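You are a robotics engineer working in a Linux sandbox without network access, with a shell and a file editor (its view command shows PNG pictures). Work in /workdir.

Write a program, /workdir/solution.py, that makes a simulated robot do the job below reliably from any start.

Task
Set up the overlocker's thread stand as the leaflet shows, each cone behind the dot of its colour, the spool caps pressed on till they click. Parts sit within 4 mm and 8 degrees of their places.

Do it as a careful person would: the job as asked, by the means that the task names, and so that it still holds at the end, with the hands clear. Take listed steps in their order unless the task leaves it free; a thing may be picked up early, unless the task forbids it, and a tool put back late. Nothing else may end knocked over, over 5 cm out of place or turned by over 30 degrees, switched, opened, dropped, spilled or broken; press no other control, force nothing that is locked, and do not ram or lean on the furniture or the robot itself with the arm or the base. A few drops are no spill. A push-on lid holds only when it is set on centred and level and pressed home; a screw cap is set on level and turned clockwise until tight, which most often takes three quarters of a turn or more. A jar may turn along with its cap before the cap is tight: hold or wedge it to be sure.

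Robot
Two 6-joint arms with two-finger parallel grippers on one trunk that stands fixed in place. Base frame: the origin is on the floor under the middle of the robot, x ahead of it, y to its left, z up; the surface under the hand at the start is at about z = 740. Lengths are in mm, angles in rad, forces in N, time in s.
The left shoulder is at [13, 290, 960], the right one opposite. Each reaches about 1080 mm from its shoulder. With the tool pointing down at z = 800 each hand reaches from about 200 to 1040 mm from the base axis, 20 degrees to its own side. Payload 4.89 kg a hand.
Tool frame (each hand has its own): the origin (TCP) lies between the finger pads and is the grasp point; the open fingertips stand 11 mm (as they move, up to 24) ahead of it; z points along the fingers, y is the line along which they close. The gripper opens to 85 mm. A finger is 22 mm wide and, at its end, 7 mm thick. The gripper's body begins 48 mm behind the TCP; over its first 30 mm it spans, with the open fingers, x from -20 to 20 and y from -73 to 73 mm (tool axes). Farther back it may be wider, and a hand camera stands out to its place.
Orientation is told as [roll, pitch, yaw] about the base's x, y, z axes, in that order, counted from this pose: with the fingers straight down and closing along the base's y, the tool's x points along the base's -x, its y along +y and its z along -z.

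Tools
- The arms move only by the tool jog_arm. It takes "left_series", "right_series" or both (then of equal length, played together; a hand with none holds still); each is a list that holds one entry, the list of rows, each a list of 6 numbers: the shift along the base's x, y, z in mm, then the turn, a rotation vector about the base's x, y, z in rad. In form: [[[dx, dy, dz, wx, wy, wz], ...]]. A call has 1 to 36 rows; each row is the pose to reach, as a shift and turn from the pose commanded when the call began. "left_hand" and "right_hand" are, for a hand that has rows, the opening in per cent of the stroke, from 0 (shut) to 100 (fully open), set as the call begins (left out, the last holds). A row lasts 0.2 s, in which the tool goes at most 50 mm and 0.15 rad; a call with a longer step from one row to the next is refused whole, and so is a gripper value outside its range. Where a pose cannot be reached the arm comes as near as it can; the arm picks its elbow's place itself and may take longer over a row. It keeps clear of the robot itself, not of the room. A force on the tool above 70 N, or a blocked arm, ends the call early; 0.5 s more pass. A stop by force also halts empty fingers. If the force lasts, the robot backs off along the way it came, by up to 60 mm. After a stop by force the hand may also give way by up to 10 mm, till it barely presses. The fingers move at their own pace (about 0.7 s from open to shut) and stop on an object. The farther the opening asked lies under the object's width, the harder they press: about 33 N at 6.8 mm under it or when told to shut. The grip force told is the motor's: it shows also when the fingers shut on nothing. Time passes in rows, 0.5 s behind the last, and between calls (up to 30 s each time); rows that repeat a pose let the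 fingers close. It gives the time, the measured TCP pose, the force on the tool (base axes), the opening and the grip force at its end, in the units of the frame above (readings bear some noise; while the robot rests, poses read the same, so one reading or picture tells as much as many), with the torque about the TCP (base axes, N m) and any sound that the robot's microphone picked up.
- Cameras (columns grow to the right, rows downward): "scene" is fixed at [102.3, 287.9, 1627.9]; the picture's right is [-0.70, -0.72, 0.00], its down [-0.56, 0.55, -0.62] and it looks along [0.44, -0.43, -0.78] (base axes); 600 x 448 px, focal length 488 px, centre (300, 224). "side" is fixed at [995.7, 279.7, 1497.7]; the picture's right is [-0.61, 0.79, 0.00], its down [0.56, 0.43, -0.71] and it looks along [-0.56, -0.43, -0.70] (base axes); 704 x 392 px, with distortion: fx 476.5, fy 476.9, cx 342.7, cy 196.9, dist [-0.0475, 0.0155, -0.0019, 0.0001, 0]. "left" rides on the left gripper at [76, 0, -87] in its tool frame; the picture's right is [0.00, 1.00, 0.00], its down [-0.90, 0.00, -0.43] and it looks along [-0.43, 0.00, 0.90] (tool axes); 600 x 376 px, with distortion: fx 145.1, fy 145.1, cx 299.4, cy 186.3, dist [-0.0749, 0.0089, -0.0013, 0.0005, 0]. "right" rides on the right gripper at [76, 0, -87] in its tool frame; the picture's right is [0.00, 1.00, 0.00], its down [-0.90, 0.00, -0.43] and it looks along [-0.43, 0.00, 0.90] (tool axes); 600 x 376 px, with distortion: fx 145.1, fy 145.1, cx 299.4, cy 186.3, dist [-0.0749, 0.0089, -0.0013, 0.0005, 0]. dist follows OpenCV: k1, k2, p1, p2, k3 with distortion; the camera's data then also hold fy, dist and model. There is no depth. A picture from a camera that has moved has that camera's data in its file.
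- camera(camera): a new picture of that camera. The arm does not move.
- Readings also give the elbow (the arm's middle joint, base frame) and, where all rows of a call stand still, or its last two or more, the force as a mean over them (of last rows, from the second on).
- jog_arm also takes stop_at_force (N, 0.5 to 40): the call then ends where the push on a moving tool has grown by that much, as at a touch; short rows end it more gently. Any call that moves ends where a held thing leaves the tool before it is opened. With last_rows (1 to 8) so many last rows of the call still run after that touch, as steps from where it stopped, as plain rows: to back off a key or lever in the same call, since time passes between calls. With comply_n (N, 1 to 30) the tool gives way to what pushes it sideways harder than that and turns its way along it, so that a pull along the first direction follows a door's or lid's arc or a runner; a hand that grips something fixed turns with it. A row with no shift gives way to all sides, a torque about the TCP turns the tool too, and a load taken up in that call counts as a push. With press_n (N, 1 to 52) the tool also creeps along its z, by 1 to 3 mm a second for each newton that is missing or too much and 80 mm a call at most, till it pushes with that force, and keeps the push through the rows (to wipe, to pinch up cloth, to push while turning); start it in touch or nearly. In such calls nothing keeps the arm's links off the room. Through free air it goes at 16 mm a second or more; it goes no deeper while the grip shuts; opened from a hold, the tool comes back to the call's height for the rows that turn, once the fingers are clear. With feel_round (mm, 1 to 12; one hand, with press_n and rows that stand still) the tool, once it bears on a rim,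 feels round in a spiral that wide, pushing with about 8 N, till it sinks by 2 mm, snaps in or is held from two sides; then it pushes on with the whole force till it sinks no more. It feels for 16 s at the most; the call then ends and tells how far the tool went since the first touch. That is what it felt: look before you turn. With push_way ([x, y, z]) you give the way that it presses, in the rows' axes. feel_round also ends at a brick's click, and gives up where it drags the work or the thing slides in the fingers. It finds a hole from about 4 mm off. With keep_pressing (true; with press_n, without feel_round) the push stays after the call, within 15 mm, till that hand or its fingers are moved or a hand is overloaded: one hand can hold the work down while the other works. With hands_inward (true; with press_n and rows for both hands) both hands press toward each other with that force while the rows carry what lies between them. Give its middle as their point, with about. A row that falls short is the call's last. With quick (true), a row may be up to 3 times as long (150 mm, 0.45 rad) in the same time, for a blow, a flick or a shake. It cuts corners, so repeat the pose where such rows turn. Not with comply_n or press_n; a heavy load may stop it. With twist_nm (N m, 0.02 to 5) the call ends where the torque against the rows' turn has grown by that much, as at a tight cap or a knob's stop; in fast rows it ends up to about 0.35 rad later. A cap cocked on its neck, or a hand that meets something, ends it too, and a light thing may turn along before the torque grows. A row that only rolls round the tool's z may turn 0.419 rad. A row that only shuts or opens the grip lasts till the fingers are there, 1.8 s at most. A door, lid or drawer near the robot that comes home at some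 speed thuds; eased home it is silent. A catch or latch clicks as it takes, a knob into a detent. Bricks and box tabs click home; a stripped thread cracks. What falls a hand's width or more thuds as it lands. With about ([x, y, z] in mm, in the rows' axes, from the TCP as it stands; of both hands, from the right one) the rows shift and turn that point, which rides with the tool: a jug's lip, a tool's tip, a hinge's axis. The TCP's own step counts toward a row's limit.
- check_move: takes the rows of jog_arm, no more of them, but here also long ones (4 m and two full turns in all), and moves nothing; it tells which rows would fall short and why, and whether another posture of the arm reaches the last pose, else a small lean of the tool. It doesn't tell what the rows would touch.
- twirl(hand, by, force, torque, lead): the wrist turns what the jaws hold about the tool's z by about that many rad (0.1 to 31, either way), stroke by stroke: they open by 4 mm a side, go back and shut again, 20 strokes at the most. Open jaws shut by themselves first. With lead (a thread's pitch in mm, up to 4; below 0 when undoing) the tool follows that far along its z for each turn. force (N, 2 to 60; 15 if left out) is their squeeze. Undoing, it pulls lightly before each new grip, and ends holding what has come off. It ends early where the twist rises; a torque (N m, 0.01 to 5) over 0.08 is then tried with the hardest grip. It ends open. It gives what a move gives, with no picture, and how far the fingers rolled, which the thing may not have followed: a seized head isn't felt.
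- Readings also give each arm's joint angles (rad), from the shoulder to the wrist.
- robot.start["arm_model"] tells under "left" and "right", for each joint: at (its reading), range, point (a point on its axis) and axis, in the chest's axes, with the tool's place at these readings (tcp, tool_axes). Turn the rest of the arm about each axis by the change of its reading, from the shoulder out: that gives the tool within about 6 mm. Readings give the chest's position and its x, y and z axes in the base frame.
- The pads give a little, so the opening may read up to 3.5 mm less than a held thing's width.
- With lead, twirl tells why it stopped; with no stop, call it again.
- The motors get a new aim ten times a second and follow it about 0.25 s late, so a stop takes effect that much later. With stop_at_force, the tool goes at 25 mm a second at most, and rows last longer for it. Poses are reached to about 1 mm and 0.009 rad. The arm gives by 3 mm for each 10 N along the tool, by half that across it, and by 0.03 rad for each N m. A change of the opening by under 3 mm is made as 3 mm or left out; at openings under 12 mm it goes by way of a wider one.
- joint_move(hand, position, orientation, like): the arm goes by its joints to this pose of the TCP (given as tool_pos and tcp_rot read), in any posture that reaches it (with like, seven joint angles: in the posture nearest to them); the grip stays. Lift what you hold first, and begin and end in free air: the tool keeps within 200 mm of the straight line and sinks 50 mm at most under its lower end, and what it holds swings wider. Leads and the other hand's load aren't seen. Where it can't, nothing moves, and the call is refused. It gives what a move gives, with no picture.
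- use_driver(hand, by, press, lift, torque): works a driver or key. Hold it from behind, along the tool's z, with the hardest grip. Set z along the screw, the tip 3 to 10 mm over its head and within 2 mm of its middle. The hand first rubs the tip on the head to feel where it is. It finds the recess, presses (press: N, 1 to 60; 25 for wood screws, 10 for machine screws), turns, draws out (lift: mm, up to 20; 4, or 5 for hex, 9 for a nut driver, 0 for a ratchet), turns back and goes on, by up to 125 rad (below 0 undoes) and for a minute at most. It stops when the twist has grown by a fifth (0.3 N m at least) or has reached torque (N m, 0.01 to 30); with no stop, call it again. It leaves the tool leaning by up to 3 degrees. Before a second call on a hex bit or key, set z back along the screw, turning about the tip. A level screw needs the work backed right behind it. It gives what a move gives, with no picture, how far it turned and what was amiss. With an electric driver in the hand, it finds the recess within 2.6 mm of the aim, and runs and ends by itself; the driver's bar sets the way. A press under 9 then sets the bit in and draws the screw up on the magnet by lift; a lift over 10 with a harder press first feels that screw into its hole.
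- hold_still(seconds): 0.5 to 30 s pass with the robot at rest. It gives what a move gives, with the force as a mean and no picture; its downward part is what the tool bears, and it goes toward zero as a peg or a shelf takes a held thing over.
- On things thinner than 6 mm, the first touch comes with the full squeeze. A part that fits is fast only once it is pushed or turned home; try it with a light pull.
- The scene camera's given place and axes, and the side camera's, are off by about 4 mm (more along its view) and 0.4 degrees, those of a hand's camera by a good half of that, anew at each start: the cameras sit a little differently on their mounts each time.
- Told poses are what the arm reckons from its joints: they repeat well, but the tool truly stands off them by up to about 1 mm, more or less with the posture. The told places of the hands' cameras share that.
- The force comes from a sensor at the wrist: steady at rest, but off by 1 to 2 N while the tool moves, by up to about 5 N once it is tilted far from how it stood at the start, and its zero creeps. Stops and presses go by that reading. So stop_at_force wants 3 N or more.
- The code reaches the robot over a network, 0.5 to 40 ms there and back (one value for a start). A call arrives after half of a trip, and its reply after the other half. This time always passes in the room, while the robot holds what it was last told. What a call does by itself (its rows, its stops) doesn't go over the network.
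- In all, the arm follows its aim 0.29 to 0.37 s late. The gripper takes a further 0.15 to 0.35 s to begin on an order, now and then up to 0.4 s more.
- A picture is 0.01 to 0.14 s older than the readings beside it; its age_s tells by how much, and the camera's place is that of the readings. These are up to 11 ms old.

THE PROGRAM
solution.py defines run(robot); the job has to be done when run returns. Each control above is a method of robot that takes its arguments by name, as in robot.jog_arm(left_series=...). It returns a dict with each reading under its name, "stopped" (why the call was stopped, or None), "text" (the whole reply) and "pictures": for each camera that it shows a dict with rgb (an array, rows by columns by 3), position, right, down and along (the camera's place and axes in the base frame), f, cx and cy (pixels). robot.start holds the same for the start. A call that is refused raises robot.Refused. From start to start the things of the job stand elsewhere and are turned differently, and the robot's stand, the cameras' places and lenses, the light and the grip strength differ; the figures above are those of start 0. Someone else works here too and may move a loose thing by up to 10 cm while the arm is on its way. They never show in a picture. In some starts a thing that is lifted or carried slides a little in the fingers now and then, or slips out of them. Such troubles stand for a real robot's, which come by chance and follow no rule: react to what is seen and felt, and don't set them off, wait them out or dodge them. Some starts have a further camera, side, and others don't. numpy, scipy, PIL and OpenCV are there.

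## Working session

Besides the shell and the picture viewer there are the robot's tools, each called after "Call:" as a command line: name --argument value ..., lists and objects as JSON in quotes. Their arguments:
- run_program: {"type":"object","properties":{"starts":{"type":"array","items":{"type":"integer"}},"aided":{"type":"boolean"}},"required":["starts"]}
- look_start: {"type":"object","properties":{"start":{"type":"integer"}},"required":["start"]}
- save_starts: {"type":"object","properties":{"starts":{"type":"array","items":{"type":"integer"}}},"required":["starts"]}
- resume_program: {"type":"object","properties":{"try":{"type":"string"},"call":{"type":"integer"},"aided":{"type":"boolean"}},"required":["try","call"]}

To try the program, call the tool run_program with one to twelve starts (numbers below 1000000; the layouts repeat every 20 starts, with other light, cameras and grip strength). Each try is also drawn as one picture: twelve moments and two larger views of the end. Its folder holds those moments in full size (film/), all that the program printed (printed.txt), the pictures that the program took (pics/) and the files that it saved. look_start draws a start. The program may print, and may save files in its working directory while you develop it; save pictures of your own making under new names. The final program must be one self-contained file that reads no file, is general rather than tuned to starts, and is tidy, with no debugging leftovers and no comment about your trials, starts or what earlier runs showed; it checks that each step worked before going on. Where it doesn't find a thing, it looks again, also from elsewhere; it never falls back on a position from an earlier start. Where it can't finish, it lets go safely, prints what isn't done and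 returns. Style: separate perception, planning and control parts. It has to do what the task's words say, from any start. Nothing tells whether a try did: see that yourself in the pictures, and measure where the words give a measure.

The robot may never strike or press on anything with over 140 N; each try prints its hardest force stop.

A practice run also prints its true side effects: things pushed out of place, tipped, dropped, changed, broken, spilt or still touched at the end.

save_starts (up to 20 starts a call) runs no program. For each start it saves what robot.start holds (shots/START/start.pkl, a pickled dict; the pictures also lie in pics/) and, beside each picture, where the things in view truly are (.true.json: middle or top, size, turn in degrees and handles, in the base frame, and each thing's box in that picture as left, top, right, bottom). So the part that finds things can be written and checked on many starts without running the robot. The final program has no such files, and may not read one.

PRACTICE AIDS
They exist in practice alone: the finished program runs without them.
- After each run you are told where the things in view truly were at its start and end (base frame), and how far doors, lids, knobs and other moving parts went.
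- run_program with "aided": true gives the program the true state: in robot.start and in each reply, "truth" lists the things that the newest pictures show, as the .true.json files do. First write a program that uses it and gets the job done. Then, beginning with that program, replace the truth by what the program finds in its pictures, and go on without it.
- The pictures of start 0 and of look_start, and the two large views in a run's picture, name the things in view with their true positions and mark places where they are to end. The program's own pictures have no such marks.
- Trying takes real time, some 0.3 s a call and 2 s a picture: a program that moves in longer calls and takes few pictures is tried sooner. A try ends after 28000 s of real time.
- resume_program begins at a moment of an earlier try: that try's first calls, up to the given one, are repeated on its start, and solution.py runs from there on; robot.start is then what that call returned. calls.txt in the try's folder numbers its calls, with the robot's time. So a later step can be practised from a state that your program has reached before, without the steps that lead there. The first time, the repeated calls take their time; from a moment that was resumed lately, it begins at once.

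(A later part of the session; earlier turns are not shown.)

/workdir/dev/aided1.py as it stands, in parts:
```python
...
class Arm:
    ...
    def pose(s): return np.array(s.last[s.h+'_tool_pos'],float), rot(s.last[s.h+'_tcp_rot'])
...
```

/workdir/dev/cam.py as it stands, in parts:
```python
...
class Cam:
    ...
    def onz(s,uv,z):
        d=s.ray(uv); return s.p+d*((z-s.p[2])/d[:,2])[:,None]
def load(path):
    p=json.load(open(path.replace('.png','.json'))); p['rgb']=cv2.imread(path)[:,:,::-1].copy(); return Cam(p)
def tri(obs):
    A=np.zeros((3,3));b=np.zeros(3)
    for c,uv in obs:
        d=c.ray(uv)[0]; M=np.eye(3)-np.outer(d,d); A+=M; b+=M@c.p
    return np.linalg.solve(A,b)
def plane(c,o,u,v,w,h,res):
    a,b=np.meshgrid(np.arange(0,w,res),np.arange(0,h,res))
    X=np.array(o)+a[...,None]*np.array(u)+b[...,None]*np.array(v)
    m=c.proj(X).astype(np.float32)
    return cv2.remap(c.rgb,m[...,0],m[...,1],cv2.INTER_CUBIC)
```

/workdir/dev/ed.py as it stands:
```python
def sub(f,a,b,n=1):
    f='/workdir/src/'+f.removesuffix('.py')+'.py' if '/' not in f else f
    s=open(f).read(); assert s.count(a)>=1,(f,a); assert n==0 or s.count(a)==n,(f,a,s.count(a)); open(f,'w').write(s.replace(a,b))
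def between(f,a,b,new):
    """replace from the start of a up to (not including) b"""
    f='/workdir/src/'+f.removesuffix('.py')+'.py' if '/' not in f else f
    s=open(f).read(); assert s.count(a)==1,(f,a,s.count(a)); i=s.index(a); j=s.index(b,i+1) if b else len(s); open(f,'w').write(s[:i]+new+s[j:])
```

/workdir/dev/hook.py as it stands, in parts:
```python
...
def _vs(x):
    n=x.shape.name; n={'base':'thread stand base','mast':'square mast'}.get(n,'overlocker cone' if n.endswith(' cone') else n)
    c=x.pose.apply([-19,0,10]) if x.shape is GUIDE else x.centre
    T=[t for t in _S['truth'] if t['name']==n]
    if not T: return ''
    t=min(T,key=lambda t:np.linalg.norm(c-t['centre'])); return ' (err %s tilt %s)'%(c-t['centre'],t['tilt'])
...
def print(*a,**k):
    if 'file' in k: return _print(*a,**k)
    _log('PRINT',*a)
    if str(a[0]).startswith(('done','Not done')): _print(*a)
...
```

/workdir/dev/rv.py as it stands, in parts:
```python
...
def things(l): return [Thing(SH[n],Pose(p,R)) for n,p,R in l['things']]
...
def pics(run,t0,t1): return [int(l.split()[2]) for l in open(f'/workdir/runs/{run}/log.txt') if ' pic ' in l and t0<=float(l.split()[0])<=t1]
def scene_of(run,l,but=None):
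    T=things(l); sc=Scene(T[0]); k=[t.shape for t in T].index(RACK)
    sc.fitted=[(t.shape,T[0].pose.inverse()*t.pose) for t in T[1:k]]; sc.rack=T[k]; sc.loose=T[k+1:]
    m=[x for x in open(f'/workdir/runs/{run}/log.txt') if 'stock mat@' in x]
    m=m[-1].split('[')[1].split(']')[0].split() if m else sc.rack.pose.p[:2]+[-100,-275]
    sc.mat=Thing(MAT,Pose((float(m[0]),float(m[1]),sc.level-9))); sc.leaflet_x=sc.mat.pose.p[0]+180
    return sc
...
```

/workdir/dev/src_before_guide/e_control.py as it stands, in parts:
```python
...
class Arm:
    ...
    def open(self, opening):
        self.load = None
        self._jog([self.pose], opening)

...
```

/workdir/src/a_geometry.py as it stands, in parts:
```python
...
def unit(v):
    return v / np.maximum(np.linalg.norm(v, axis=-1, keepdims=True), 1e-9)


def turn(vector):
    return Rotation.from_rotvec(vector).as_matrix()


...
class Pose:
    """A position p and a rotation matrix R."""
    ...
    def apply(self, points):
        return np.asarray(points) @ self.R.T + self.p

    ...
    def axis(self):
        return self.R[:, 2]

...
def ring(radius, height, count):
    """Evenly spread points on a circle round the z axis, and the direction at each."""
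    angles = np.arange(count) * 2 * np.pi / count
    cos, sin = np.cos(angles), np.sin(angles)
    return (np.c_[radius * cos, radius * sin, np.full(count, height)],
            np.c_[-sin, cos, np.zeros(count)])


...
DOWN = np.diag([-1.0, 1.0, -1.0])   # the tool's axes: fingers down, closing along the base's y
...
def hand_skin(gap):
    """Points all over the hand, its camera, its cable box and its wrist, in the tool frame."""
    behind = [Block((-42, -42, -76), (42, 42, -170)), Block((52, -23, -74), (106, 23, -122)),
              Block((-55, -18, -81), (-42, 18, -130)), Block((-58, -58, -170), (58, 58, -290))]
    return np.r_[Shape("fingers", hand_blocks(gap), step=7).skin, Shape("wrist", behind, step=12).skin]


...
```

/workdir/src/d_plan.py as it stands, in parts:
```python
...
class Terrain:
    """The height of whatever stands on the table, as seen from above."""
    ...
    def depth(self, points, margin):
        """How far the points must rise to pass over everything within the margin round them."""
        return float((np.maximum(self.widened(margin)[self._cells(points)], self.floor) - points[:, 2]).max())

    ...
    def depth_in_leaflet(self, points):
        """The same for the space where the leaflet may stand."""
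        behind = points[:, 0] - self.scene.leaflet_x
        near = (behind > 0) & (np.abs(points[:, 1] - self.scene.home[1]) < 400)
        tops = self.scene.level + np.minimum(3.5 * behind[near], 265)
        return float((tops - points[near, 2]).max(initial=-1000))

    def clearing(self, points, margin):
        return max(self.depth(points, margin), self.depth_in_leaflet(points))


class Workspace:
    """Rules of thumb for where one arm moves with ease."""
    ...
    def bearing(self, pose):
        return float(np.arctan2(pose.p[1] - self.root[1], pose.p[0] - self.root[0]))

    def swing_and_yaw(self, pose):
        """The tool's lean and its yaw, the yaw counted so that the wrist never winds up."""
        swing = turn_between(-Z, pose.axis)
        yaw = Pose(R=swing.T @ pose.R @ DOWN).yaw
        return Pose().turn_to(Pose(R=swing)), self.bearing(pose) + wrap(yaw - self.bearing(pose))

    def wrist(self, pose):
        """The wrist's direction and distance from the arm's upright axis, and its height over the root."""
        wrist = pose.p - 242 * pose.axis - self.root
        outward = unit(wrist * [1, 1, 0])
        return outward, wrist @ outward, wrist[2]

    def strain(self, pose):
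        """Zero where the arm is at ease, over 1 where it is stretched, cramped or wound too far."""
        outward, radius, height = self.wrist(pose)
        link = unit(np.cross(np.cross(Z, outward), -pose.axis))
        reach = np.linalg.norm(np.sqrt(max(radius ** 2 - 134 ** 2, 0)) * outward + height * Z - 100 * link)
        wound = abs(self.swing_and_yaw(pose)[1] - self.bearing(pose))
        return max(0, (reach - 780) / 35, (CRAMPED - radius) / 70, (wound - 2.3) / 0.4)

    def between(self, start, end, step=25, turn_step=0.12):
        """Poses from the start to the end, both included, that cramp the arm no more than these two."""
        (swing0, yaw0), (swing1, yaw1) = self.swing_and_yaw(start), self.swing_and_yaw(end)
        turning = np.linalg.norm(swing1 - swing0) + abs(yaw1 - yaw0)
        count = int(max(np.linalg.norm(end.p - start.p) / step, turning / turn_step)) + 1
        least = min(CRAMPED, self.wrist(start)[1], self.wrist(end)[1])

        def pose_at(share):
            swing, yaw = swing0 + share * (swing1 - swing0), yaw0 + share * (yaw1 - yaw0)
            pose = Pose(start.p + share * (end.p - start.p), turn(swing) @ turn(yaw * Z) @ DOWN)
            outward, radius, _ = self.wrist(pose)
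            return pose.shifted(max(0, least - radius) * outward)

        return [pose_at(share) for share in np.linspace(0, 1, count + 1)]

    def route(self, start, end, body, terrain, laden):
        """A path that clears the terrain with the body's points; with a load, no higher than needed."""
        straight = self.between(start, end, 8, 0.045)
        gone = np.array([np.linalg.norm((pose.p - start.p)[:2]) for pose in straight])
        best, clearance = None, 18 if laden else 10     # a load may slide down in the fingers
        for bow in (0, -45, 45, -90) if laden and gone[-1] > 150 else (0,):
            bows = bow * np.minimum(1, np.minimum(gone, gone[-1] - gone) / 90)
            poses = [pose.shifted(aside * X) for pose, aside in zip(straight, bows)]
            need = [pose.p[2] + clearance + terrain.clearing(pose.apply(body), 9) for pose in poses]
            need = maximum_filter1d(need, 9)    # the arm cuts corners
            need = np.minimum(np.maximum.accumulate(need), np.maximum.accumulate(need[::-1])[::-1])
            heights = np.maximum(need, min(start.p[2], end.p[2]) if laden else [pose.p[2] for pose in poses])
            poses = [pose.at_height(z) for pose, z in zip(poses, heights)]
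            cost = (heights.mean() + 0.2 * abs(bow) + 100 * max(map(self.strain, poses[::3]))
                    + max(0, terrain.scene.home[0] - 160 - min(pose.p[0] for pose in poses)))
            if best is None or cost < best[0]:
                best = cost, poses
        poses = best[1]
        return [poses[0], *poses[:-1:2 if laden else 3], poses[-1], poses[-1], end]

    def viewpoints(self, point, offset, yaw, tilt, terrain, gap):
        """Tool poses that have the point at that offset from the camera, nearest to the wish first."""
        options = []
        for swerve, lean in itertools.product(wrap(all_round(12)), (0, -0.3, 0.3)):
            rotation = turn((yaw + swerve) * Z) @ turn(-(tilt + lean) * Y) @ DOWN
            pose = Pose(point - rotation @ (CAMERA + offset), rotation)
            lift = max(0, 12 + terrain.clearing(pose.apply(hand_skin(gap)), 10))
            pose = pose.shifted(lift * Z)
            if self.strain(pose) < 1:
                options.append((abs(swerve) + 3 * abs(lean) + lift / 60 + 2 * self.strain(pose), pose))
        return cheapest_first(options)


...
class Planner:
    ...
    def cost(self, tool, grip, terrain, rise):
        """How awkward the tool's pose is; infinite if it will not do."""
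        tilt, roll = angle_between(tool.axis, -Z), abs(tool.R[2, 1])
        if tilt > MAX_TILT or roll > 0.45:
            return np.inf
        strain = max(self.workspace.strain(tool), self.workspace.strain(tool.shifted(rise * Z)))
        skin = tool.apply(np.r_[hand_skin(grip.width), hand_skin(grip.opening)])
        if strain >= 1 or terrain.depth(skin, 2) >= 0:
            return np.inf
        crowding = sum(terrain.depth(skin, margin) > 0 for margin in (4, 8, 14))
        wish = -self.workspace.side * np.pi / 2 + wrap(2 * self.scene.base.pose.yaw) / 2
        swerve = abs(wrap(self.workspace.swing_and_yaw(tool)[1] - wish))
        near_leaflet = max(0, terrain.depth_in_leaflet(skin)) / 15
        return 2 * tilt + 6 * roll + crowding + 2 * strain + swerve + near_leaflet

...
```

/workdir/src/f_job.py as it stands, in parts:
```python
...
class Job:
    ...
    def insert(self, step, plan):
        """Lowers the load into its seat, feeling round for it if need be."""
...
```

View /workdir/runs/044_start606/film.png

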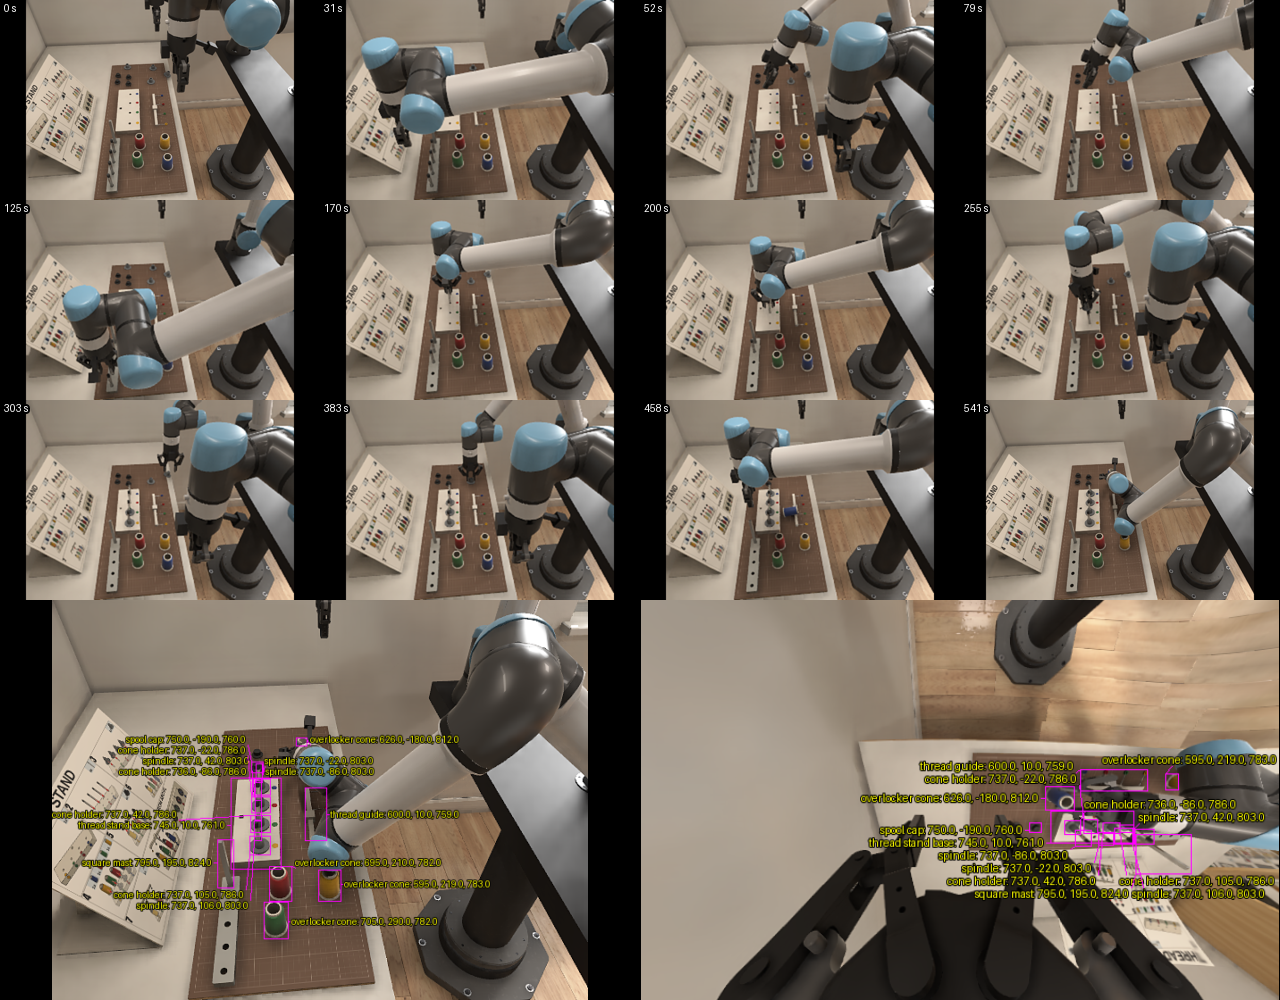

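```bash
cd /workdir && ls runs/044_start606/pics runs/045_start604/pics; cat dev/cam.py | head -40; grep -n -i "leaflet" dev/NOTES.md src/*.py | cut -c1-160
```

```text
runs/044_start606/pics:
325_scene.json
325_scene.png
326_side.json
326_side.png

runs/045_start604/pics:
614_scene.json
614_scene.png
615_side.json
615_side.png
import numpy as np, cv2, json, pickle
class Cam:
    def __init__(s,p):
        s.p=np.array(p['position'],float)
        R=np.array([p['right'],p['down'],p['along']],float)
        u,_,vt=np.linalg.svd(R); s.R=u@vt
        s.K=np.array([[p['f'],0,p['cx']],[0,p.get('fy',p['f']),p['cy']],[0,0,1.]])
        s.d=np.array(p.get('dist',[0]*5),float)
        s.rgb=p.get('rgb')
    def proj(s,X):
        X=np.asarray(X,float); c=(X-s.p)@s.R.T
        x=c[...,0]/c[...,2]; y=c[...,1]/c[...,2]
        k1,k2,p1,p2,k3=s.d; r2=x*x+y*y; g=1+r2*(k1+r2*(k2+r2*k3))
        xd=x*g+2*p1*x*y+p2*(r2+2*x*x); yd=y*g+p1*(r2+2*y*y)+2*p2*x*y
        return np.stack([xd*s.K[0,0]+s.K[0,2],yd*s.K[1,1]+s.K[1,2]],-1)
    def ray(s,uv):
        uv=np.asarray(uv,float).reshape(-1,1,2)
        n=cv2.undistortPointsIter(uv,s.K,s.d,None,None,(3,50,1e-9)).reshape(-1,2)
        d=np.c_[n,np.ones(len(n))]@s.R
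        return d/np.linalg.norm(d,axis=1,keepdims=True)
    def onz(s,uv,z):
        d=s.ray(uv); return s.p+d*((z-s.p[2])/d[:,2])[:,None]
def load(path):
    p=json.load(open(path.replace('.png','.json'))); p['rgb']=cv2.imread(path)[:,:,::-1].copy(); return Cam(p)
def tri(obs):
    A=np.zeros((3,3));b=np.zeros(3)
    for c,uv in obs:
        d=c.ray(uv)[0]; M=np.eye(3)-np.outer(d,d); A+=M; b+=M@c.p
    return np.linalg.solve(A,b)
def plane(c,o,u,v,w,h,res):
    a,b=np.meshgrid(np.arange(0,w,res),np.arange(0,h,res))
    X=np.array(o)+a[...,None]*np.array(u)+b[...,None]*np.array(v)
    m=c.proj(X).astype(np.float32)
    return cv2.remap(c.rgb,m[...,0],m[...,1],cv2.INTER_CUBIC)
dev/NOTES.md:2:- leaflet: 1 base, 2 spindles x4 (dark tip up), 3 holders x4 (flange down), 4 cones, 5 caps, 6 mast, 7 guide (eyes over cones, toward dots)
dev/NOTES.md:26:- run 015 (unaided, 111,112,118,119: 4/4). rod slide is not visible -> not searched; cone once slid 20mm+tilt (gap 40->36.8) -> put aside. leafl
src/a_geometry.py:3:The order is the leaflet's: spindles, cone holders, cones, spool caps, mast, thread guide.
src/a_geometry.py:10:  Job         the steps of the leaflet, their checks and the ways out of mishaps
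src/c_scene.py:103:        self.leaflet_x = self.home[0] + 115     # the leaflet leans back from no nearer than this
src/c_scene.py:197:        self.leaflet_x = self.mat.skin()[:, 0].max() + 20
src/d_plan.py:51:    def depth_in_leaflet(self, points):
src/d_plan.py:52:        """The same for the space where the leaflet may stand."""
src/d_plan.py:53:        behind = points[:, 0] - self.scene.leaflet_x
src/d_plan.py:59:        return max(self.depth(points, margin), self.depth_in_leaflet(points))
src/d_plan.py:267:        near_leaflet = max(0, terrain.depth_in_leaflet(skin)) / 15
src/d_plan.py:268:        return 2 * tilt + 6 * roll + crowding + 2 * strain + swerve + near_leaflet
src/f_job.py:32:    """The leaflet's steps; each row is filled from the end that is far from its parts."""
```

```bash
cd /workdir && python - <<'E'
import cv2,numpy as np
a=cv2.imread('runs/045_start604/pics/614_scene.png');b=cv2.imread('runs/045_start604/pics/615_side.png')
c=cv2.imread('runs/044_start606/pics/325_scene.png');d=cv2.imread('runs/044_start606/pics/326_side.png')
H=max(x.shape[0] for x in (a,b,c,d));W=max(x.shape[1] for x in (a,b,c,d))
p=lambda x:cv2.copyMakeBorder(x,0,H-x.shape[0],0,W-x.shape[1],0)
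print(H,W,[x.shape for x in (a,b,c,d)])
cv2.imwrite('pics/a.png',np.vstack([np.hstack([p(a),p(b)]),np.hstack([p(c),p(d)])]))
E
```

```text
448 704 [(448, 600, 3), (392, 704, 3), (448, 600, 3), (392, 704, 3)]
```

View /workdir/pics/a.png

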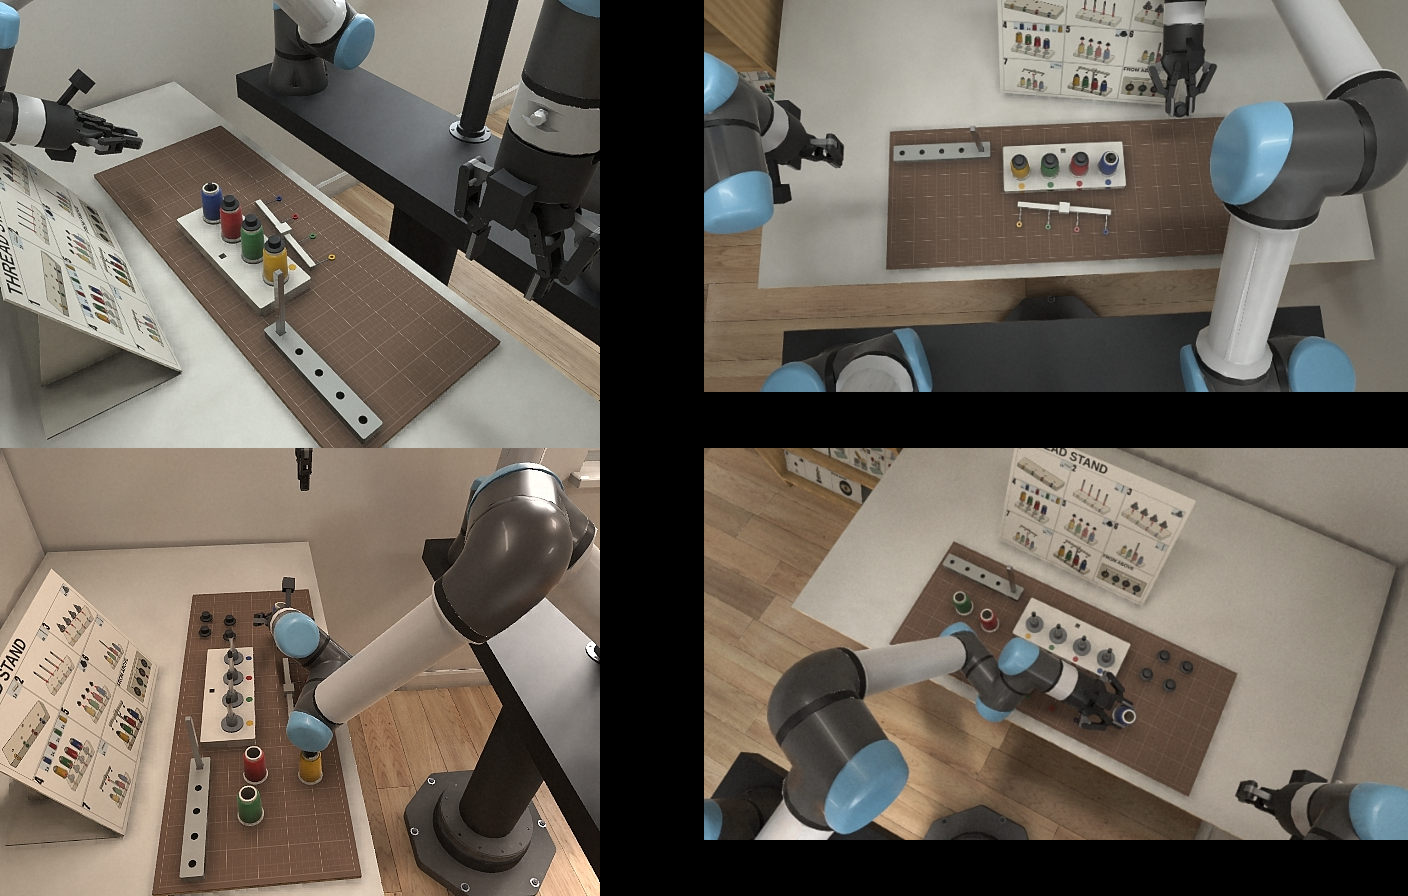

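```bash
cd /workdir && python - <<'E'
import sys; sys.path.insert(0,'dev')
from cam import *
np.set_printoptions(precision=1,suppress=True)
s=load('runs/044_start606/pics/325_scene.png'); d=load('runs/044_start606/pics/326_side.png')
print('606 mat x 695 (edge 855), y 10')
print(tri([(s,(52,122)),(d,(491,54))]), tri([(s,(160,212)),(d,(439,156))]), tri([(s,(125,388)),(d,(297,95))]))
print('forearm cap',tri([(s,(310,284)),(d,(254,183))]))
s=load('runs/045_start604/pics/614_scene.png'); d=load('runs/045_start604/pics/615_side.png')
print('604 mat x 444 (edge 604), y -41')
print(tri([(s,(181,372)),(d,(297,94))]), s.onz((181,372),740))
E
grep -n "def hand_skin" -A32 src/a_geometry.py
```

```text
606 mat x 695 (edge 855), y 10
[1062.4 -114.4 1002.4] [ 910.8 -112.9  759.2] [921.6 300.2 724.3]
forearm cap [608.8 228.1 883.3]
604 mat x 444 (edge 604), y -41
[687.6  98.9 741. ] [[690.3  94.5 740. ]]
373:def hand_skin(gap):
374-    """Points all over the hand, its camera, its cable box and its wrist, in the tool frame."""
375-    behind = [Block((-42, -42, -76), (42, 42, -170)), Block((52, -23, -74), (106, 23, -122)),
376-              Block((-55, -18, -81), (-42, 18, -130)), Block((-58, -58, -170), (58, 58, -290))]
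377-    return np.r_[Shape("fingers", hand_blocks(gap), step=7).skin, Shape("wrist", behind, step=12).skin]
378-
379-
380-def resting(shape, angle, yaw, level):
381-    """The shape tipped over by the angle and lying on that level, its middle over the origin."""
382-    rotation = turn(yaw * Z) @ turn(angle * Y)
383-    return Pose(np.r_[-(rotation @ shape.middle)[:2], level - (shape.skin @ rotation[2]).min()], rotation)
```

```bash
cd /workdir && cat > tmp/leaf.py <<'E'
import sys,json,glob; sys.path.insert(0,'dev')
from cam import *
ims=[]
for k in range(1000,1020):
    best=[]
    T=[]
    for f in glob.glob(f'shots/{k}/pics/*.true.json'):
        t=json.load(open(f)); t=t if isinstance(t,list) else t.get('things',t)
        T+=t
    rods=[t['centre'] for t in T if t['name'] in('spindle','square mast')]
    rx=np.median([r[0] for r in rods]); mast=[t['centre'] for t in T if t['name']=='square mast']
    my=(mast[0][1]-185) if mast else np.mean([r[1] for r in rods])-300
    edge=rx+60
    c=load(glob.glob(f'shots/{k}/pics/*scene.png')[0])
    im=plane(c,(edge+200,my+450,740),(0,-1,0),(-1,0,0),900,260,2.5)[:,:,::-1].copy()
    im=(255*(im/255.)**.8).astype(np.uint8)
    for d,col in((0,(0,0,255)),(50,(0,255,0)),(100,(255,0,0))): im[int((200-d)/2.5),::4]=col
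    cv2.putText(im,str(k),(2,100),0,.4,(0,255,255)); ims.append(im)
cv2.imwrite('pics/a.png',np.vstack([np.hstack(ims[i:i+4]) for i in range(0,20,4)]))
E
python tmp/leaf.py
```

```text
(no output)
```

View /workdir/pics/a.png

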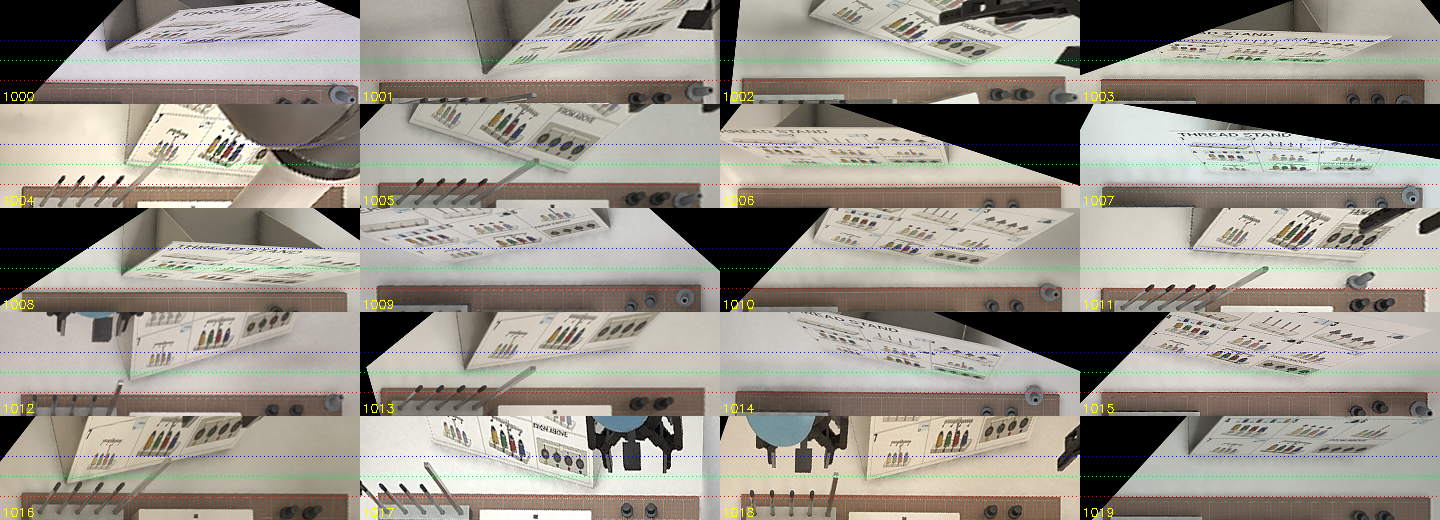

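```bash
cd /workdir && cp -r src dev/src_before_arm && cat dev/ed.py && cat dev/cover.py && sed -n 20,75p src/a_geometry.py
```

```text
def sub(f,a,b,n=1):
    f='/workdir/src/'+f.removesuffix('.py')+'.py' if '/' not in f else f
    s=open(f).read(); assert s.count(a)>=1,(f,a); assert n==0 or s.count(a)==n,(f,a,s.count(a)); open(f,'w').write(s.replace(a,b))
def between(f,a,b,new):
    """replace from the start of a up to (not including) b"""
    f='/workdir/src/'+f.removesuffix('.py')+'.py' if '/' not in f else f
    s=open(f).read(); assert s.count(a)==1,(f,a,s.count(a)); i=s.index(a); j=s.index(b,i+1) if b else len(s); open(f,'w').write(s[:i]+new+s[j:])
exec(open('/workdir/dev/rv.py').read())
import collections
rng=np.random.default_rng(int(sys.argv[3]) if len(sys.argv)>3 else 0)
run=sys.argv[1]; N=int(sys.argv[2])
L=load(run); T=things([l for l in L if len(l['things'])>=19][-1] if 0 else L[17])
WS={1:Workspace((60,420,960-0),1),-1:Workspace((60,-420,960),-1)}
st=pickle.load(open('/workdir/shots/0/start.pkl','rb'))
WS={s:Workspace(np.add(st['arm_model'][n]['point'][0],st['chest position']),s) for s,n in ((1,'left'),(-1,'right'))}
def scene_at(k):
    sc=Scene(T[0]); sc.rack=T[1]; sc.loose=list(T[2:]); sc.mat=Thing(MAT,Pose(sc.rack.pose.p+[-100,-275,-9])); sc.leaflet_x=sc.mat.pose.p[0]+180
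    steps=steps_for(sc.base,COLOURS)
    for i,s in enumerate(steps[:k+1]):
        c=[t for t in sc.loose if t.shape is s.shape]
        src=max(c,key=lambda t:t.distance(sc.base)) if c else None
        if src: sc.loose.remove(src)
        if i<k: sc.fitted.append((s.shape,s.seat))
    return sc,steps[k],src
stat=collections.defaultdict(collections.Counter)
for n in range(N):
    k=int(rng.integers(17)); sc,step,src=scene_at(k)
    if src is None: continue
    sh=step.shape; seat=sc.base.pose*step.seat
    for _ in range(100):
        p=src.pose.p+(seat.p-src.pose.p)*rng.random()+rng.normal(0,35,3)
        a=rng.choice([r for r in sh.handling.rests if not(sh in CONES.values() and r>3)]); lv=sc.ground(p[None])[0]
        part=Thing(sh,resting(sh,a,rng.random()*6.28,lv).shifted(p*[1,1,0])); sk=part.skin()
        if (sc.ground(sk)!=lv).mean()>0.0 and lv!=sc.level+24: continue
        if any(o.shape.encloses(o.pose.local(sk+2*Z)).any() for o in sc.things() if o.shape is not GUIDE): continue
        if any(o.shape.contains(o.pose.local(sk-2*Z)).any() or part.shape.encloses(part.pose.local(o.skin())).any() for o in sc.things() if o.shape is GUIDE): continue
        if sc.mat.pose.local(p)[0]<-180: continue
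        break
    sc.loose.append(part); seq=[]; t0=time.time(); p0=fmt(part)
    for _ in range(5):
        part.pose=facing_down(part,sc.base.pose); plan=None
        for s in ((s,-s) if seq else (1,-1) if part.centre[1]>sc.base.pose.p[1]-60 else (-1,1)):
            pl=Planner(sc,WS[s],lambda *a:True,part)
            plan=pl.to_seat(seat,step.entry+30) or pl.to_mat(part.centre)
            if plan: break
        if not plan:
            nb=sorted((round(part.gap_to(o)),o.shape.name[-7:]) for o in sc.things(but=part))[:3]
            seq.append('NONE'); print(p0,seq,nb); break
        if not plan.spot: seq.append('seat'); break
        e=angle_between(plan.spot.axis,Z); seq.append(('pinch' if plan.grip.give!=3.5 else 'lay')+'%.1f'%e)
        part.pose=plan.spot if e>0.7 else part.__class__(sh,plan.spot).laid(0,sc.level).pose
    stat[sh.name.split()[-1]+' %.1f'%a][' '.join(seq)]+=1
    if time.time()-t0>8: print('slow',round(time.time()-t0),p0,seq)
for k in sorted(stat): print(k,dict(stat[k]))
import cv2
import numpy as np
from scipy.ndimage import maximum_filter1d
from scipy.spatial import cKDTree
from scipy.spatial.transform import Rotation

# ======================================================================================
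# Geometry
# ======================================================================================

X, Y, Z = np.eye(3)


def unit(v):
    return v / np.maximum(np.linalg.norm(v, axis=-1, keepdims=True), 1e-9)


def turn(vector):
    return Rotation.from_rotvec(vector).as_matrix()


def turn_between(a, b):
    """The shortest turn that takes the direction a to the direction b."""
    axis = np.cross(a, b)
    if np.linalg.norm(axis) < 1e-6:
        axis = np.cross(a, X if abs(a[0]) < 0.9 else Y)
    return turn(unit(axis) * angle_between(a, b))


def angle_between(a, b):
    return float(np.arccos(np.clip(a @ b, -1, 1)))


def wrap(angle):
    return (angle + np.pi) % (2 * np.pi) - np.pi


class Pose:
    """A position p and a rotation matrix R."""

    def __init__(self, p=(0, 0, 0), R=np.eye(3)):
        self.p = np.array(p, float)
        self.R = np.array(R, float)

    def __mul__(self, other):
        return Pose(self.apply(other.p), self.R @ other.R)

    def apply(self, points):
        return np.asarray(points) @ self.R.T + self.p

    def local(self, points):
        return (np.asarray(points) - self.p) @ self.R

    def inverse(self):
        return Pose(-self.p @ self.R, self.R.T)
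```

```bash
cd /workdir && (python dev/cover.py 043_start606 120 1 > tmp/cov_before_a.txt 2>&1 & python dev/cover.py 043_start604 120 2 > tmp/cov_before_b.txt 2>&1; wait); tail -n 40 tmp/cov_before_a.txt tmp/cov_before_b.txt | cut -c1-200; sed -n 115,150p src/a_geometry.py
```

```text
==> tmp/cov_before_a.txt <==
mast@[777.6  28.  778.1] ax[  -3 -100    0] s0.00 ['NONE'] [(0, 'base'), (12, 'ed cone'), (13, ' holder')]
spindle@[732.7 211.  754.7] ax[33 95  0] s0.00 ['NONE'] [(9, 'ed cone'), (19, 'base'), (24, 'rack')]
spindle@[749.  297.8 754.7] ax[44 90  0] s0.00 ['NONE'] [(3, 'rack'), (10, 'en cone'), (17, 'spindle')]
spool cap@[764.6   3.8 786.7] ax[ 88  15 -44] s0.00 ['NONE'] [(0, 'base'), (2, 'ed cone'), (3, ' holder')]
spool cap@[767.6   5.8 787.4] ax[-44  54  72] s0.00 ['NONE'] [(0, 'base'), (3, 'ed cone'), (4, ' holder')]
spindle@[729.3 183.7 754.7] ax[90 44  0] s0.00 ['NONE'] [(3, 'rack'), (13, 'ed cone'), (14, 'base')]
cap 0.8 {'lay0.0 seat': 7, 'NONE': 1, 'lay0.4 seat': 2}
cap 2.0 {'lay2.0 lay0.4 seat': 4, 'lay0.8 lay0.0 seat': 2, 'pinch2.0 lay0.4 seat': 3, 'NONE': 1, 'lay0.4 seat': 5}
cap 3.1 {'lay2.0 lay0.4 seat': 6}
cone 1.6 {'lay0.2 seat': 10, 'lay1.6 lay0.2 seat': 5, 'pinch1.6 lay0.0 seat': 3, 'lay0.0 seat': 9, 'lay1.6 lay0.0 seat': 4}
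holder 2.1 {'lay0.3 seat': 6, 'lay0.6 seat': 1, 'lay2.1 lay0.6 seat': 1, 'lay2.1 lay0.3 seat': 1}
holder 3.1 {'lay2.1 lay0.3 seat': 14, 'lay2.1 lay0.6 seat': 2}
mast 1.6 {'NONE': 1, 'seat': 3, 'pinch1.6 seat': 6}
spindle 1.6 {'NONE': 3, 'lay1.6 seat': 7, 'seat': 13}

==> tmp/cov_before_b.txt <==
spindle@[460.9 114.7 754.4] ax[-83 -56   0] s0.00 ['NONE'] [(3, 'base'), (19, 'd guide'), (19, 'ed cone')]
spindle@[505.5 143.7 754.4] ax[-16  99   0] s0.00 ['NONE'] [(1, 'base'), (13, 'rack'), (29, 'mast')]
spindle@[499.1 141.6 754.4] ax[-50  86   0] s0.00 ['NONE'] [(4, 'base'), (11, 'ed cone'), (11, 'rack')]
spindle@[517.9 111.9 754.4] ax[-100    1    0] s0.00 ['NONE'] [(9, 'rack'), (13, 'base'), (23, 'mast')]
spindle@[505.2 160.9 754.4] ax[-30  95   0] s0.00 ['NONE'] [(5, 'rack'), (19, 'base'), (22, 'mast')]
spindle@[522.9 111.5 754.4] ax[-98 -19   0] s0.00 ['NONE'] [(2, 'rack'), (3, 'base'), (17, 'mast')]
cap 0.8 {'lay0.0 seat': 4, 'lay0.4 seat': 1, 'pinch0.8 lay0.0 seat': 1}
cap 2.0 {'pinch2.0 lay0.4 seat': 1, 'lay2.0 lay0.8 lay0.0 seat': 1, 'pinch2.0 lay0.8 lay0.0 seat': 1, 'lay0.4 seat': 2, 'lay2.0 lay0.4 seat': 1}
cap 3.1 {'lay2.0 lay0.4 seat': 7, 'lay2.0 lay0.8 lay0.0 seat': 6}
cone 1.6 {'lay1.6 lay0.0 seat': 4, 'lay0.0 seat': 8, 'lay1.6 lay0.2 seat': 5, 'lay0.2 seat': 11, 'pinch1.6 lay0.2 seat': 2}
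holder 2.1 {'lay0.6 seat': 3, 'lay0.3 seat': 6, 'lay2.1 lay0.3 seat': 1, 'lay2.1 lay0.6 seat': 1, 'pinch2.1 lay0.3 seat': 2}
holder 3.1 {'lay2.1 lay0.3 seat': 8, 'lay2.1 lay0.6 seat': 3}
mast 1.6 {'seat': 4, 'pinch1.6 seat': 2}
spindle 1.6 {'seat': 21, 'lay1.6 seat': 8, 'NONE': 6}
    return tuple(np.concatenate(column) for column in zip(*pieces))


class Lathe:
    """A solid turned round the z axis.

    The profile runs outward along the bottom, up the outside and back in, as rows of
    (radius, height, whether that corner shows as an edge, material up to the next corner).
    """
    CELL = 0.2

    def __init__(self, profile):
        corners = np.array([row[:2] for row in profile], float)
        self.faces = [(a, b, unit(np.array([b[1] - a[1], a[0] - b[0]])), row[3])
                      for a, b, row in zip(corners, np.roll(corners, -1, 0), profile)]
        self.rings = stacked([self._ring(row, self.faces[i - 1], self.faces[i])
                              for i, row in enumerate(profile)])
        radius, height = corners.max(0)
        self.low, self.high = np.array([-radius, -radius, 0]), np.array([radius, radius, height])
        section = np.zeros((int(height / self.CELL) + 12, int(radius / self.CELL) + 12), np.uint8)
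        cv2.fillPoly(section, [np.round(corners / self.CELL + [0, 5]).astype(np.int32)], 1)
        self.section = cv2.erode(section, np.ones((5, 5), np.uint8)) > 0

    @staticmethod
    def _ring(corner, *faces):
        """A corner's points, their directions, its sharpness and the normals of the faces that meet there."""
        radius, height, sharp, _ = corner
        points, ways = ring(radius, height, int(12 + 1.5 * radius))
        normals = [out * np.cross(ways, Z) + up * Z for _, _, (out, up), _ in faces]
        return points, ways, np.full(len(points), sharp), np.stack(normals, 1)

    def contains(self, points):
        rows, columns = self.section.shape
        column = (np.hypot(points[..., 0], points[..., 1]) / self.CELL + 0.5).astype(int)
        row = (points[..., 2] / self.CELL + 5.5).astype(int)
        return self.section[np.clip(row, 0, rows - 1), np.minimum(column, columns - 1)]
```

```bash
cd /workdir && grep -n "def ring" -A6 src/a_geometry.py && python - <<'E'
exec(open('dev/ed.py').read())
between('d_plan','''    def strain(self, pose):''','''    def between(self, start, end, step=25''','''    def joints(self, pose):
        """The middles of the wrist's three joints, from the hand inward."""
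        outward, radius, _ = self.wrist(pose)
        across = turn((np.pi / 2 + self.side * np.arcsin(min(1, 134 / radius))) * Z) @ outward
        last = pose.p - 242 * pose.axis
        middle = last - 100 * unit(np.cross(across, -pose.axis))
        return np.array([last, middle, middle + 134 * self.side * across])

    def housings(self, pose):
        """Points on the undersides of the wrist's joints, which hang low when the tool is tilted."""
        return (self.joints(pose)[:, None] + JOINT_HOUSING).reshape(-1, 3)

    def strain(self, pose):
        """Zero where the arm is at ease, over 1 where it is stretched, cramped or wound too far."""
        reach = np.linalg.norm(self.joints(pose)[2] - self.root)
        wound = abs(self.swing_and_yaw(pose)[1] - self.bearing(pose))
        return max(0, (reach - 780) / 35, (CRAMPED - self.wrist(pose)[1]) / 70, (wound - 2.3) / 0.4)

    def lift_for(self, pose, body, terrain):
        """How far the pose must rise for the body's points and the wrist to clear the terrain."""
        return terrain.clearing(np.r_[pose.apply(body), self.housings(pose)], 9)

''')
sub('d_plan','''        """The wrist's direction and distance from the arm's upright axis, and its height over the root."""
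        wrist = pose.p - 242 * pose.axis - self.root
        outward = unit(wrist * [1, 1, 0])
        return outward, wrist @ outward, wrist[2]
''','''        """The wrist's direction and distance from the arm's upright axis."""
        wrist = (pose.p - WRIST * pose.axis - self.root) * [1, 1, 0]
        return unit(wrist), np.linalg.norm(wrist)
''')
sub('d_plan','outward, radius, _ = self.wrist(pose)','outward, radius = self.wrist(pose)',2)
sub('d_plan','''np.arcsin(min(1, 134 / radius))) * Z) @ outward
        last = pose.p - 242 * pose.axis
        middle = last - 100 * unit(np.cross(across, -pose.axis))
        return np.array([last, middle, middle + 134 * self.side * across])''','''np.arcsin(SIDESTEP / max(radius, SIDESTEP))) * Z) @ outward
        last = pose.p - WRIST * pose.axis
        middle = last - WRIST_LINK * unit(np.cross(across, -pose.axis))
        return np.array([last, middle, middle + SIDESTEP * self.side * across])''')
sub('d_plan','need = [pose.p[2] + clearance + terrain.clearing(pose.apply(body), 9) for pose in poses]','need = [pose.p[2] + clearance + self.lift_for(pose, body, terrain) for pose in poses]')
sub('d_plan','lift = max(0, 12 + terrain.clearing(pose.apply(hand_skin(gap)), 10))','lift = max(0, 12 + self.lift_for(pose, hand_skin(gap), terrain))')
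sub('d_plan','''        if strain >= 1 or terrain.depth(skin, 2) >= 0:
''','''        if strain >= 1 or terrain.depth(skin, 2) >= 0 or terrain.clearing(self.workspace.housings(tool), 9) > 0:
''')
sub('a_geometry','''def resting(shape, angle, yaw, level):''','''# The wrist: from the TCP to its last joint, on to the middle one, and sideways to the forearm's plane.
WRIST, WRIST_LINK, SIDESTEP = 242, 100, 134
JOINT_HOUSING = np.concatenate([ring(76 * np.sin(angle), -76 * np.cos(angle), int(2 + 32 * np.sin(angle)))[0]
                                for angle in np.linspace(0, np.pi / 2, 9)])


def resting(shape, angle, yaw, level):''')
E
cat > tmp/jt.py <<'E'
exec(open('/workdir/dev/rv.py').read())
for root,side,p,rot in (((60,420,960),1,[624.6,-166.3,820.2],[-0.274,1.023,1.327]),((60,-420,960),-1,[571.3,-271.7,914.0],[-0.002,1.023,-0.002]),((60,420,960),1,[552.2,97,1037.7],[0,0,0]),((60,-420,960),-1,[591.2,-444.6,1099.1],[0,0,0])):
    w=Workspace(root,side); P=Pose(p,Rotation.from_euler('xyz',rot).as_matrix()@DOWN); print(w.joints(P),w.strain(P))
for run,root,side,p,rot,t in (('043_start606',(60,420,960),1,[624.6,-166.3,820.2],[-0.274,1.023,1.327],528),('043_start604',(60,-420,960),-1,[571.3,-271.7,914.0],[-0.002,1.023,-0.002],927)):
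    L=load(run); sc=scene_of(run,L[pics(run,t-3,t+3)[-1]]); w=Workspace(root,side); P=Pose(p,Rotation.from_euler('xyz',rot).as_matrix()@DOWN)
    print(run,Terrain(sc,sc.things(),sc.table).clearing(w.housings(P),9))
E
python tmp/jt.py
(python dev/cover.py 043_start606 120 1 > tmp/cov_after_a.txt 2>&1 & python dev/cover.py 043_start604 120 2 > tmp/cov_after_b.txt 2>&1; wait); tail -n 40 tmp/cov_after_a.txt tmp/cov_after_b.txt | cut -c1-200
```

```text
105:def ring(radius, height, count):
106-    """Evenly spread points on a circle round the z axis, and the direction at each."""
107-    angles = np.arange(count) * 2 * np.pi / count
108-    cos, sin = np.cos(angles), np.sin(angles)
109-    return (np.c_[radius * cos, radius * sin, np.full(count, height)],
110-            np.c_[-sin, cos, np.zeros(count)])
111-
[[609.1  42.5 941.5]
 [536.7  73.1 879.6]
 [588.9 196.5 879.6]] 0
[[ 777.9 -271.6 1040. ]
 [ 725.8 -272.7 1125.4]
 [ 728.5 -406.6 1125.4]] 0
[[ 552.2   97.  1279.7]
 [ 458.3  131.4 1279.7]
 [ 504.4  257.2 1279.7]] 0
[[ 591.2 -444.6 1341.1]
 [ 495.7 -415.  1341.1]
 [ 456.  -542.9 1341.1]] 0
043_start606 11.49792609285089
043_start604 50.62422059170672
==> tmp/cov_after_a.txt <==
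mast@[777.6  28.  778.1] ax[  -3 -100    0] s0.00 ['NONE'] [(0, 'base'), (12, 'ed cone'), (13, ' holder')]
spindle@[732.7 211.  754.7] ax[33 95  0] s0.00 ['NONE'] [(9, 'ed cone'), (19, 'base'), (24, 'rack')]
spindle@[749.  297.8 754.7] ax[44 90  0] s0.00 ['NONE'] [(3, 'rack'), (10, 'en cone'), (17, 'spindle')]
spool cap@[764.6   3.8 786.7] ax[ 88  15 -44] s0.00 ['NONE'] [(0, 'base'), (2, 'ed cone'), (3, ' holder')]
spool cap@[767.6   5.8 787.4] ax[-44  54  72] s0.00 ['NONE'] [(0, 'base'), (3, 'ed cone'), (4, ' holder')]
spindle@[729.3 183.7 754.7] ax[90 44  0] s0.00 ['NONE'] [(3, 'rack'), (13, 'ed cone'), (14, 'base')]
cap 0.8 {'lay0.0 seat': 7, 'NONE': 1, 'lay0.4 seat': 1, 'pinch0.8 lay0.0 seat': 1}
cap 2.0 {'lay2.0 lay0.4 seat': 3, 'lay0.8 lay0.0 seat': 4, 'pinch2.0 lay0.4 seat': 4, 'NONE': 1, 'lay0.4 seat': 3}
cap 3.1 {'lay2.0 lay0.4 seat': 6}
cone 1.6 {'lay0.2 seat': 10, 'lay1.6 lay0.2 seat': 4, 'pinch1.6 lay0.0 seat': 4, 'lay0.0 seat': 9, 'lay1.6 lay0.0 seat': 4}
holder 2.1 {'lay0.3 seat': 5, 'lay0.6 seat': 2, 'lay2.1 lay0.6 seat': 1, 'lay2.1 lay0.3 seat': 1}
holder 3.1 {'lay2.1 lay0.3 seat': 14, 'lay2.1 lay0.6 seat': 2}
mast 1.6 {'NONE': 1, 'seat': 3, 'pinch1.6 seat': 6}
spindle 1.6 {'NONE': 3, 'lay1.6 seat': 7, 'seat': 13}

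==> tmp/cov_after_b.txt <==
spindle@[460.9 114.7 754.4] ax[-83 -56   0] s0.00 ['NONE'] [(3, 'base'), (19, 'd guide'), (19, 'ed cone')]
spindle@[505.5 143.7 754.4] ax[-16  99   0] s0.00 ['NONE'] [(1, 'base'), (13, 'rack'), (29, 'mast')]
spindle@[499.1 141.6 754.4] ax[-50  86   0] s0.00 ['NONE'] [(4, 'base'), (11, 'ed cone'), (11, 'rack')]
slow 9 cone holder@[523.9  20.7 786.4] ax[   0    0 -100] s0.00 ['lay2.1', 'lay2.1', 'lay2.1', 'lay2.1', 'lay2.1']
spindle@[517.9 111.9 754.4] ax[-100    1    0] s0.00 ['NONE'] [(9, 'rack'), (13, 'base'), (23, 'mast')]
spindle@[505.2 160.9 754.4] ax[-30  95   0] s0.00 ['NONE'] [(5, 'rack'), (19, 'base'), (22, 'mast')]
spindle@[522.9 111.5 754.4] ax[-98 -19   0] s0.00 ['NONE'] [(2, 'rack'), (3, 'base'), (17, 'mast')]
cap 0.8 {'lay0.0 seat': 4, 'pinch0.8 lay0.0 seat': 2}
cap 2.0 {'pinch2.0 lay0.4 seat': 1, 'pinch2.0 lay0.8 lay0.0 seat': 2, 'lay0.4 seat': 2, 'lay2.0 lay0.4 seat': 1}
cap 3.1 {'lay2.0 lay0.4 seat': 7, 'lay2.0 lay0.8 lay0.0 seat': 5, 'pinch3.1 lay2.0 lay0.8 lay0.0 seat': 1}
cone 1.6 {'lay1.6 lay0.0 seat': 3, 'lay0.0 seat': 8, 'lay1.6 lay0.2 seat': 5, 'lay0.2 seat': 11, 'pinch1.6 lay0.2 seat': 2, 'pinch1.6 lay0.0 seat': 1}
holder 2.1 {'lay0.6 seat': 3, 'lay0.3 seat': 6, 'lay2.1 lay0.3 seat': 1, 'lay2.1 lay0.6 seat': 1, 'pinch2.1 lay0.3 seat': 2}
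holder 3.1 {'lay2.1 lay0.3 seat': 8, 'lay2.1 lay0.6 seat': 2, 'lay2.1 lay2.1 lay2.1 lay2.1 lay2.1': 1}
mast 1.6 {'pinch1.6 seat': 5, 'seat': 1}
spindle 1.6 {'seat': 15, 'lay1.6 seat': 14, 'NONE': 6}
```

```bash
cd /workdir && python - <<'E'
exec(open('dev/ed.py').read())
sub('d_plan','np.minimum(3.5 * behind[near], 265)','np.minimum(2.3 * behind[near], 265)')
sub('a_geometry','ring(76 * np.sin(angle), -76 * np.cos(angle)','ring(72 * np.sin(angle), -72 * np.cos(angle)')
E
python tmp/jt.py | tail -2
(python dev/cover.py 043_start606 120 1 > tmp/cov_after_a.txt 2>&1 & python dev/cover.py 043_start604 120 2 > tmp/cov_after_b.txt 2>&1; wait); grep -v NONE.\] tmp/cov_after_a.txt tmp/cov_after_b.txt -h| cut -c1-200
```

```text
043_start606 7.574784971237932
043_start604 46.62422059170672
cap 0.8 {'lay0.0 seat': 7, 'NONE': 1, 'lay0.4 seat': 2}
cap 2.0 {'lay2.0 lay0.4 seat': 4, 'lay0.8 lay0.0 seat': 4, 'pinch2.0 lay0.4 seat': 3, 'NONE': 1, 'lay0.4 seat': 3}
cap 3.1 {'lay2.0 lay0.4 seat': 6}
cone 1.6 {'lay0.2 seat': 10, 'lay1.6 lay0.2 seat': 4, 'pinch1.6 lay0.0 seat': 4, 'lay0.0 seat': 9, 'lay1.6 lay0.0 seat': 4}
holder 2.1 {'lay0.3 seat': 6, 'lay0.6 seat': 1, 'lay2.1 lay0.6 seat': 1, 'lay2.1 lay0.3 seat': 1}
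holder 3.1 {'lay2.1 lay0.3 seat': 14, 'lay2.1 lay0.6 seat': 2}
mast 1.6 {'NONE': 1, 'seat': 3, 'pinch1.6 seat': 6}
spindle 1.6 {'NONE': 3, 'lay1.6 seat': 7, 'seat': 13}
slow 8 spool cap@[ 425.4 -180.3  763.1] ax[ 10 -89 -44] s0.00 ['pinch2.0', 'lay0.8', 'lay0.0', 'seat']
cap 0.8 {'lay0.0 seat': 4, 'lay0.4 seat': 1, 'pinch0.8 lay0.0 seat': 1}
cap 2.0 {'pinch2.0 lay0.4 seat': 1, 'lay2.0 lay0.8 lay0.0 seat': 1, 'pinch2.0 lay0.8 lay0.0 seat': 1, 'lay0.4 seat': 2, 'lay2.0 lay0.4 seat': 1}
cap 3.1 {'lay2.0 lay0.4 seat': 7, 'lay2.0 lay0.8 lay0.0 seat': 5, 'pinch3.1 lay2.0 lay0.8 lay0.0 seat': 1}
cone 1.6 {'lay1.6 lay0.0 seat': 4, 'lay0.0 seat': 8, 'lay1.6 lay0.2 seat': 5, 'lay0.2 seat': 11, 'pinch1.6 lay0.2 seat': 2}
holder 2.1 {'lay0.6 seat': 3, 'lay0.3 seat': 6, 'lay2.1 lay0.3 seat': 1, 'lay2.1 lay0.6 seat': 1, 'pinch2.1 lay0.3 seat': 2}
holder 3.1 {'lay2.1 lay0.3 seat': 8, 'lay2.1 lay0.6 seat': 3}
mast 1.6 {'pinch1.6 seat': 4, 'seat': 2}
spindle 1.6 {'seat': 19, 'lay1.6 seat': 10, 'NONE': 6}
```

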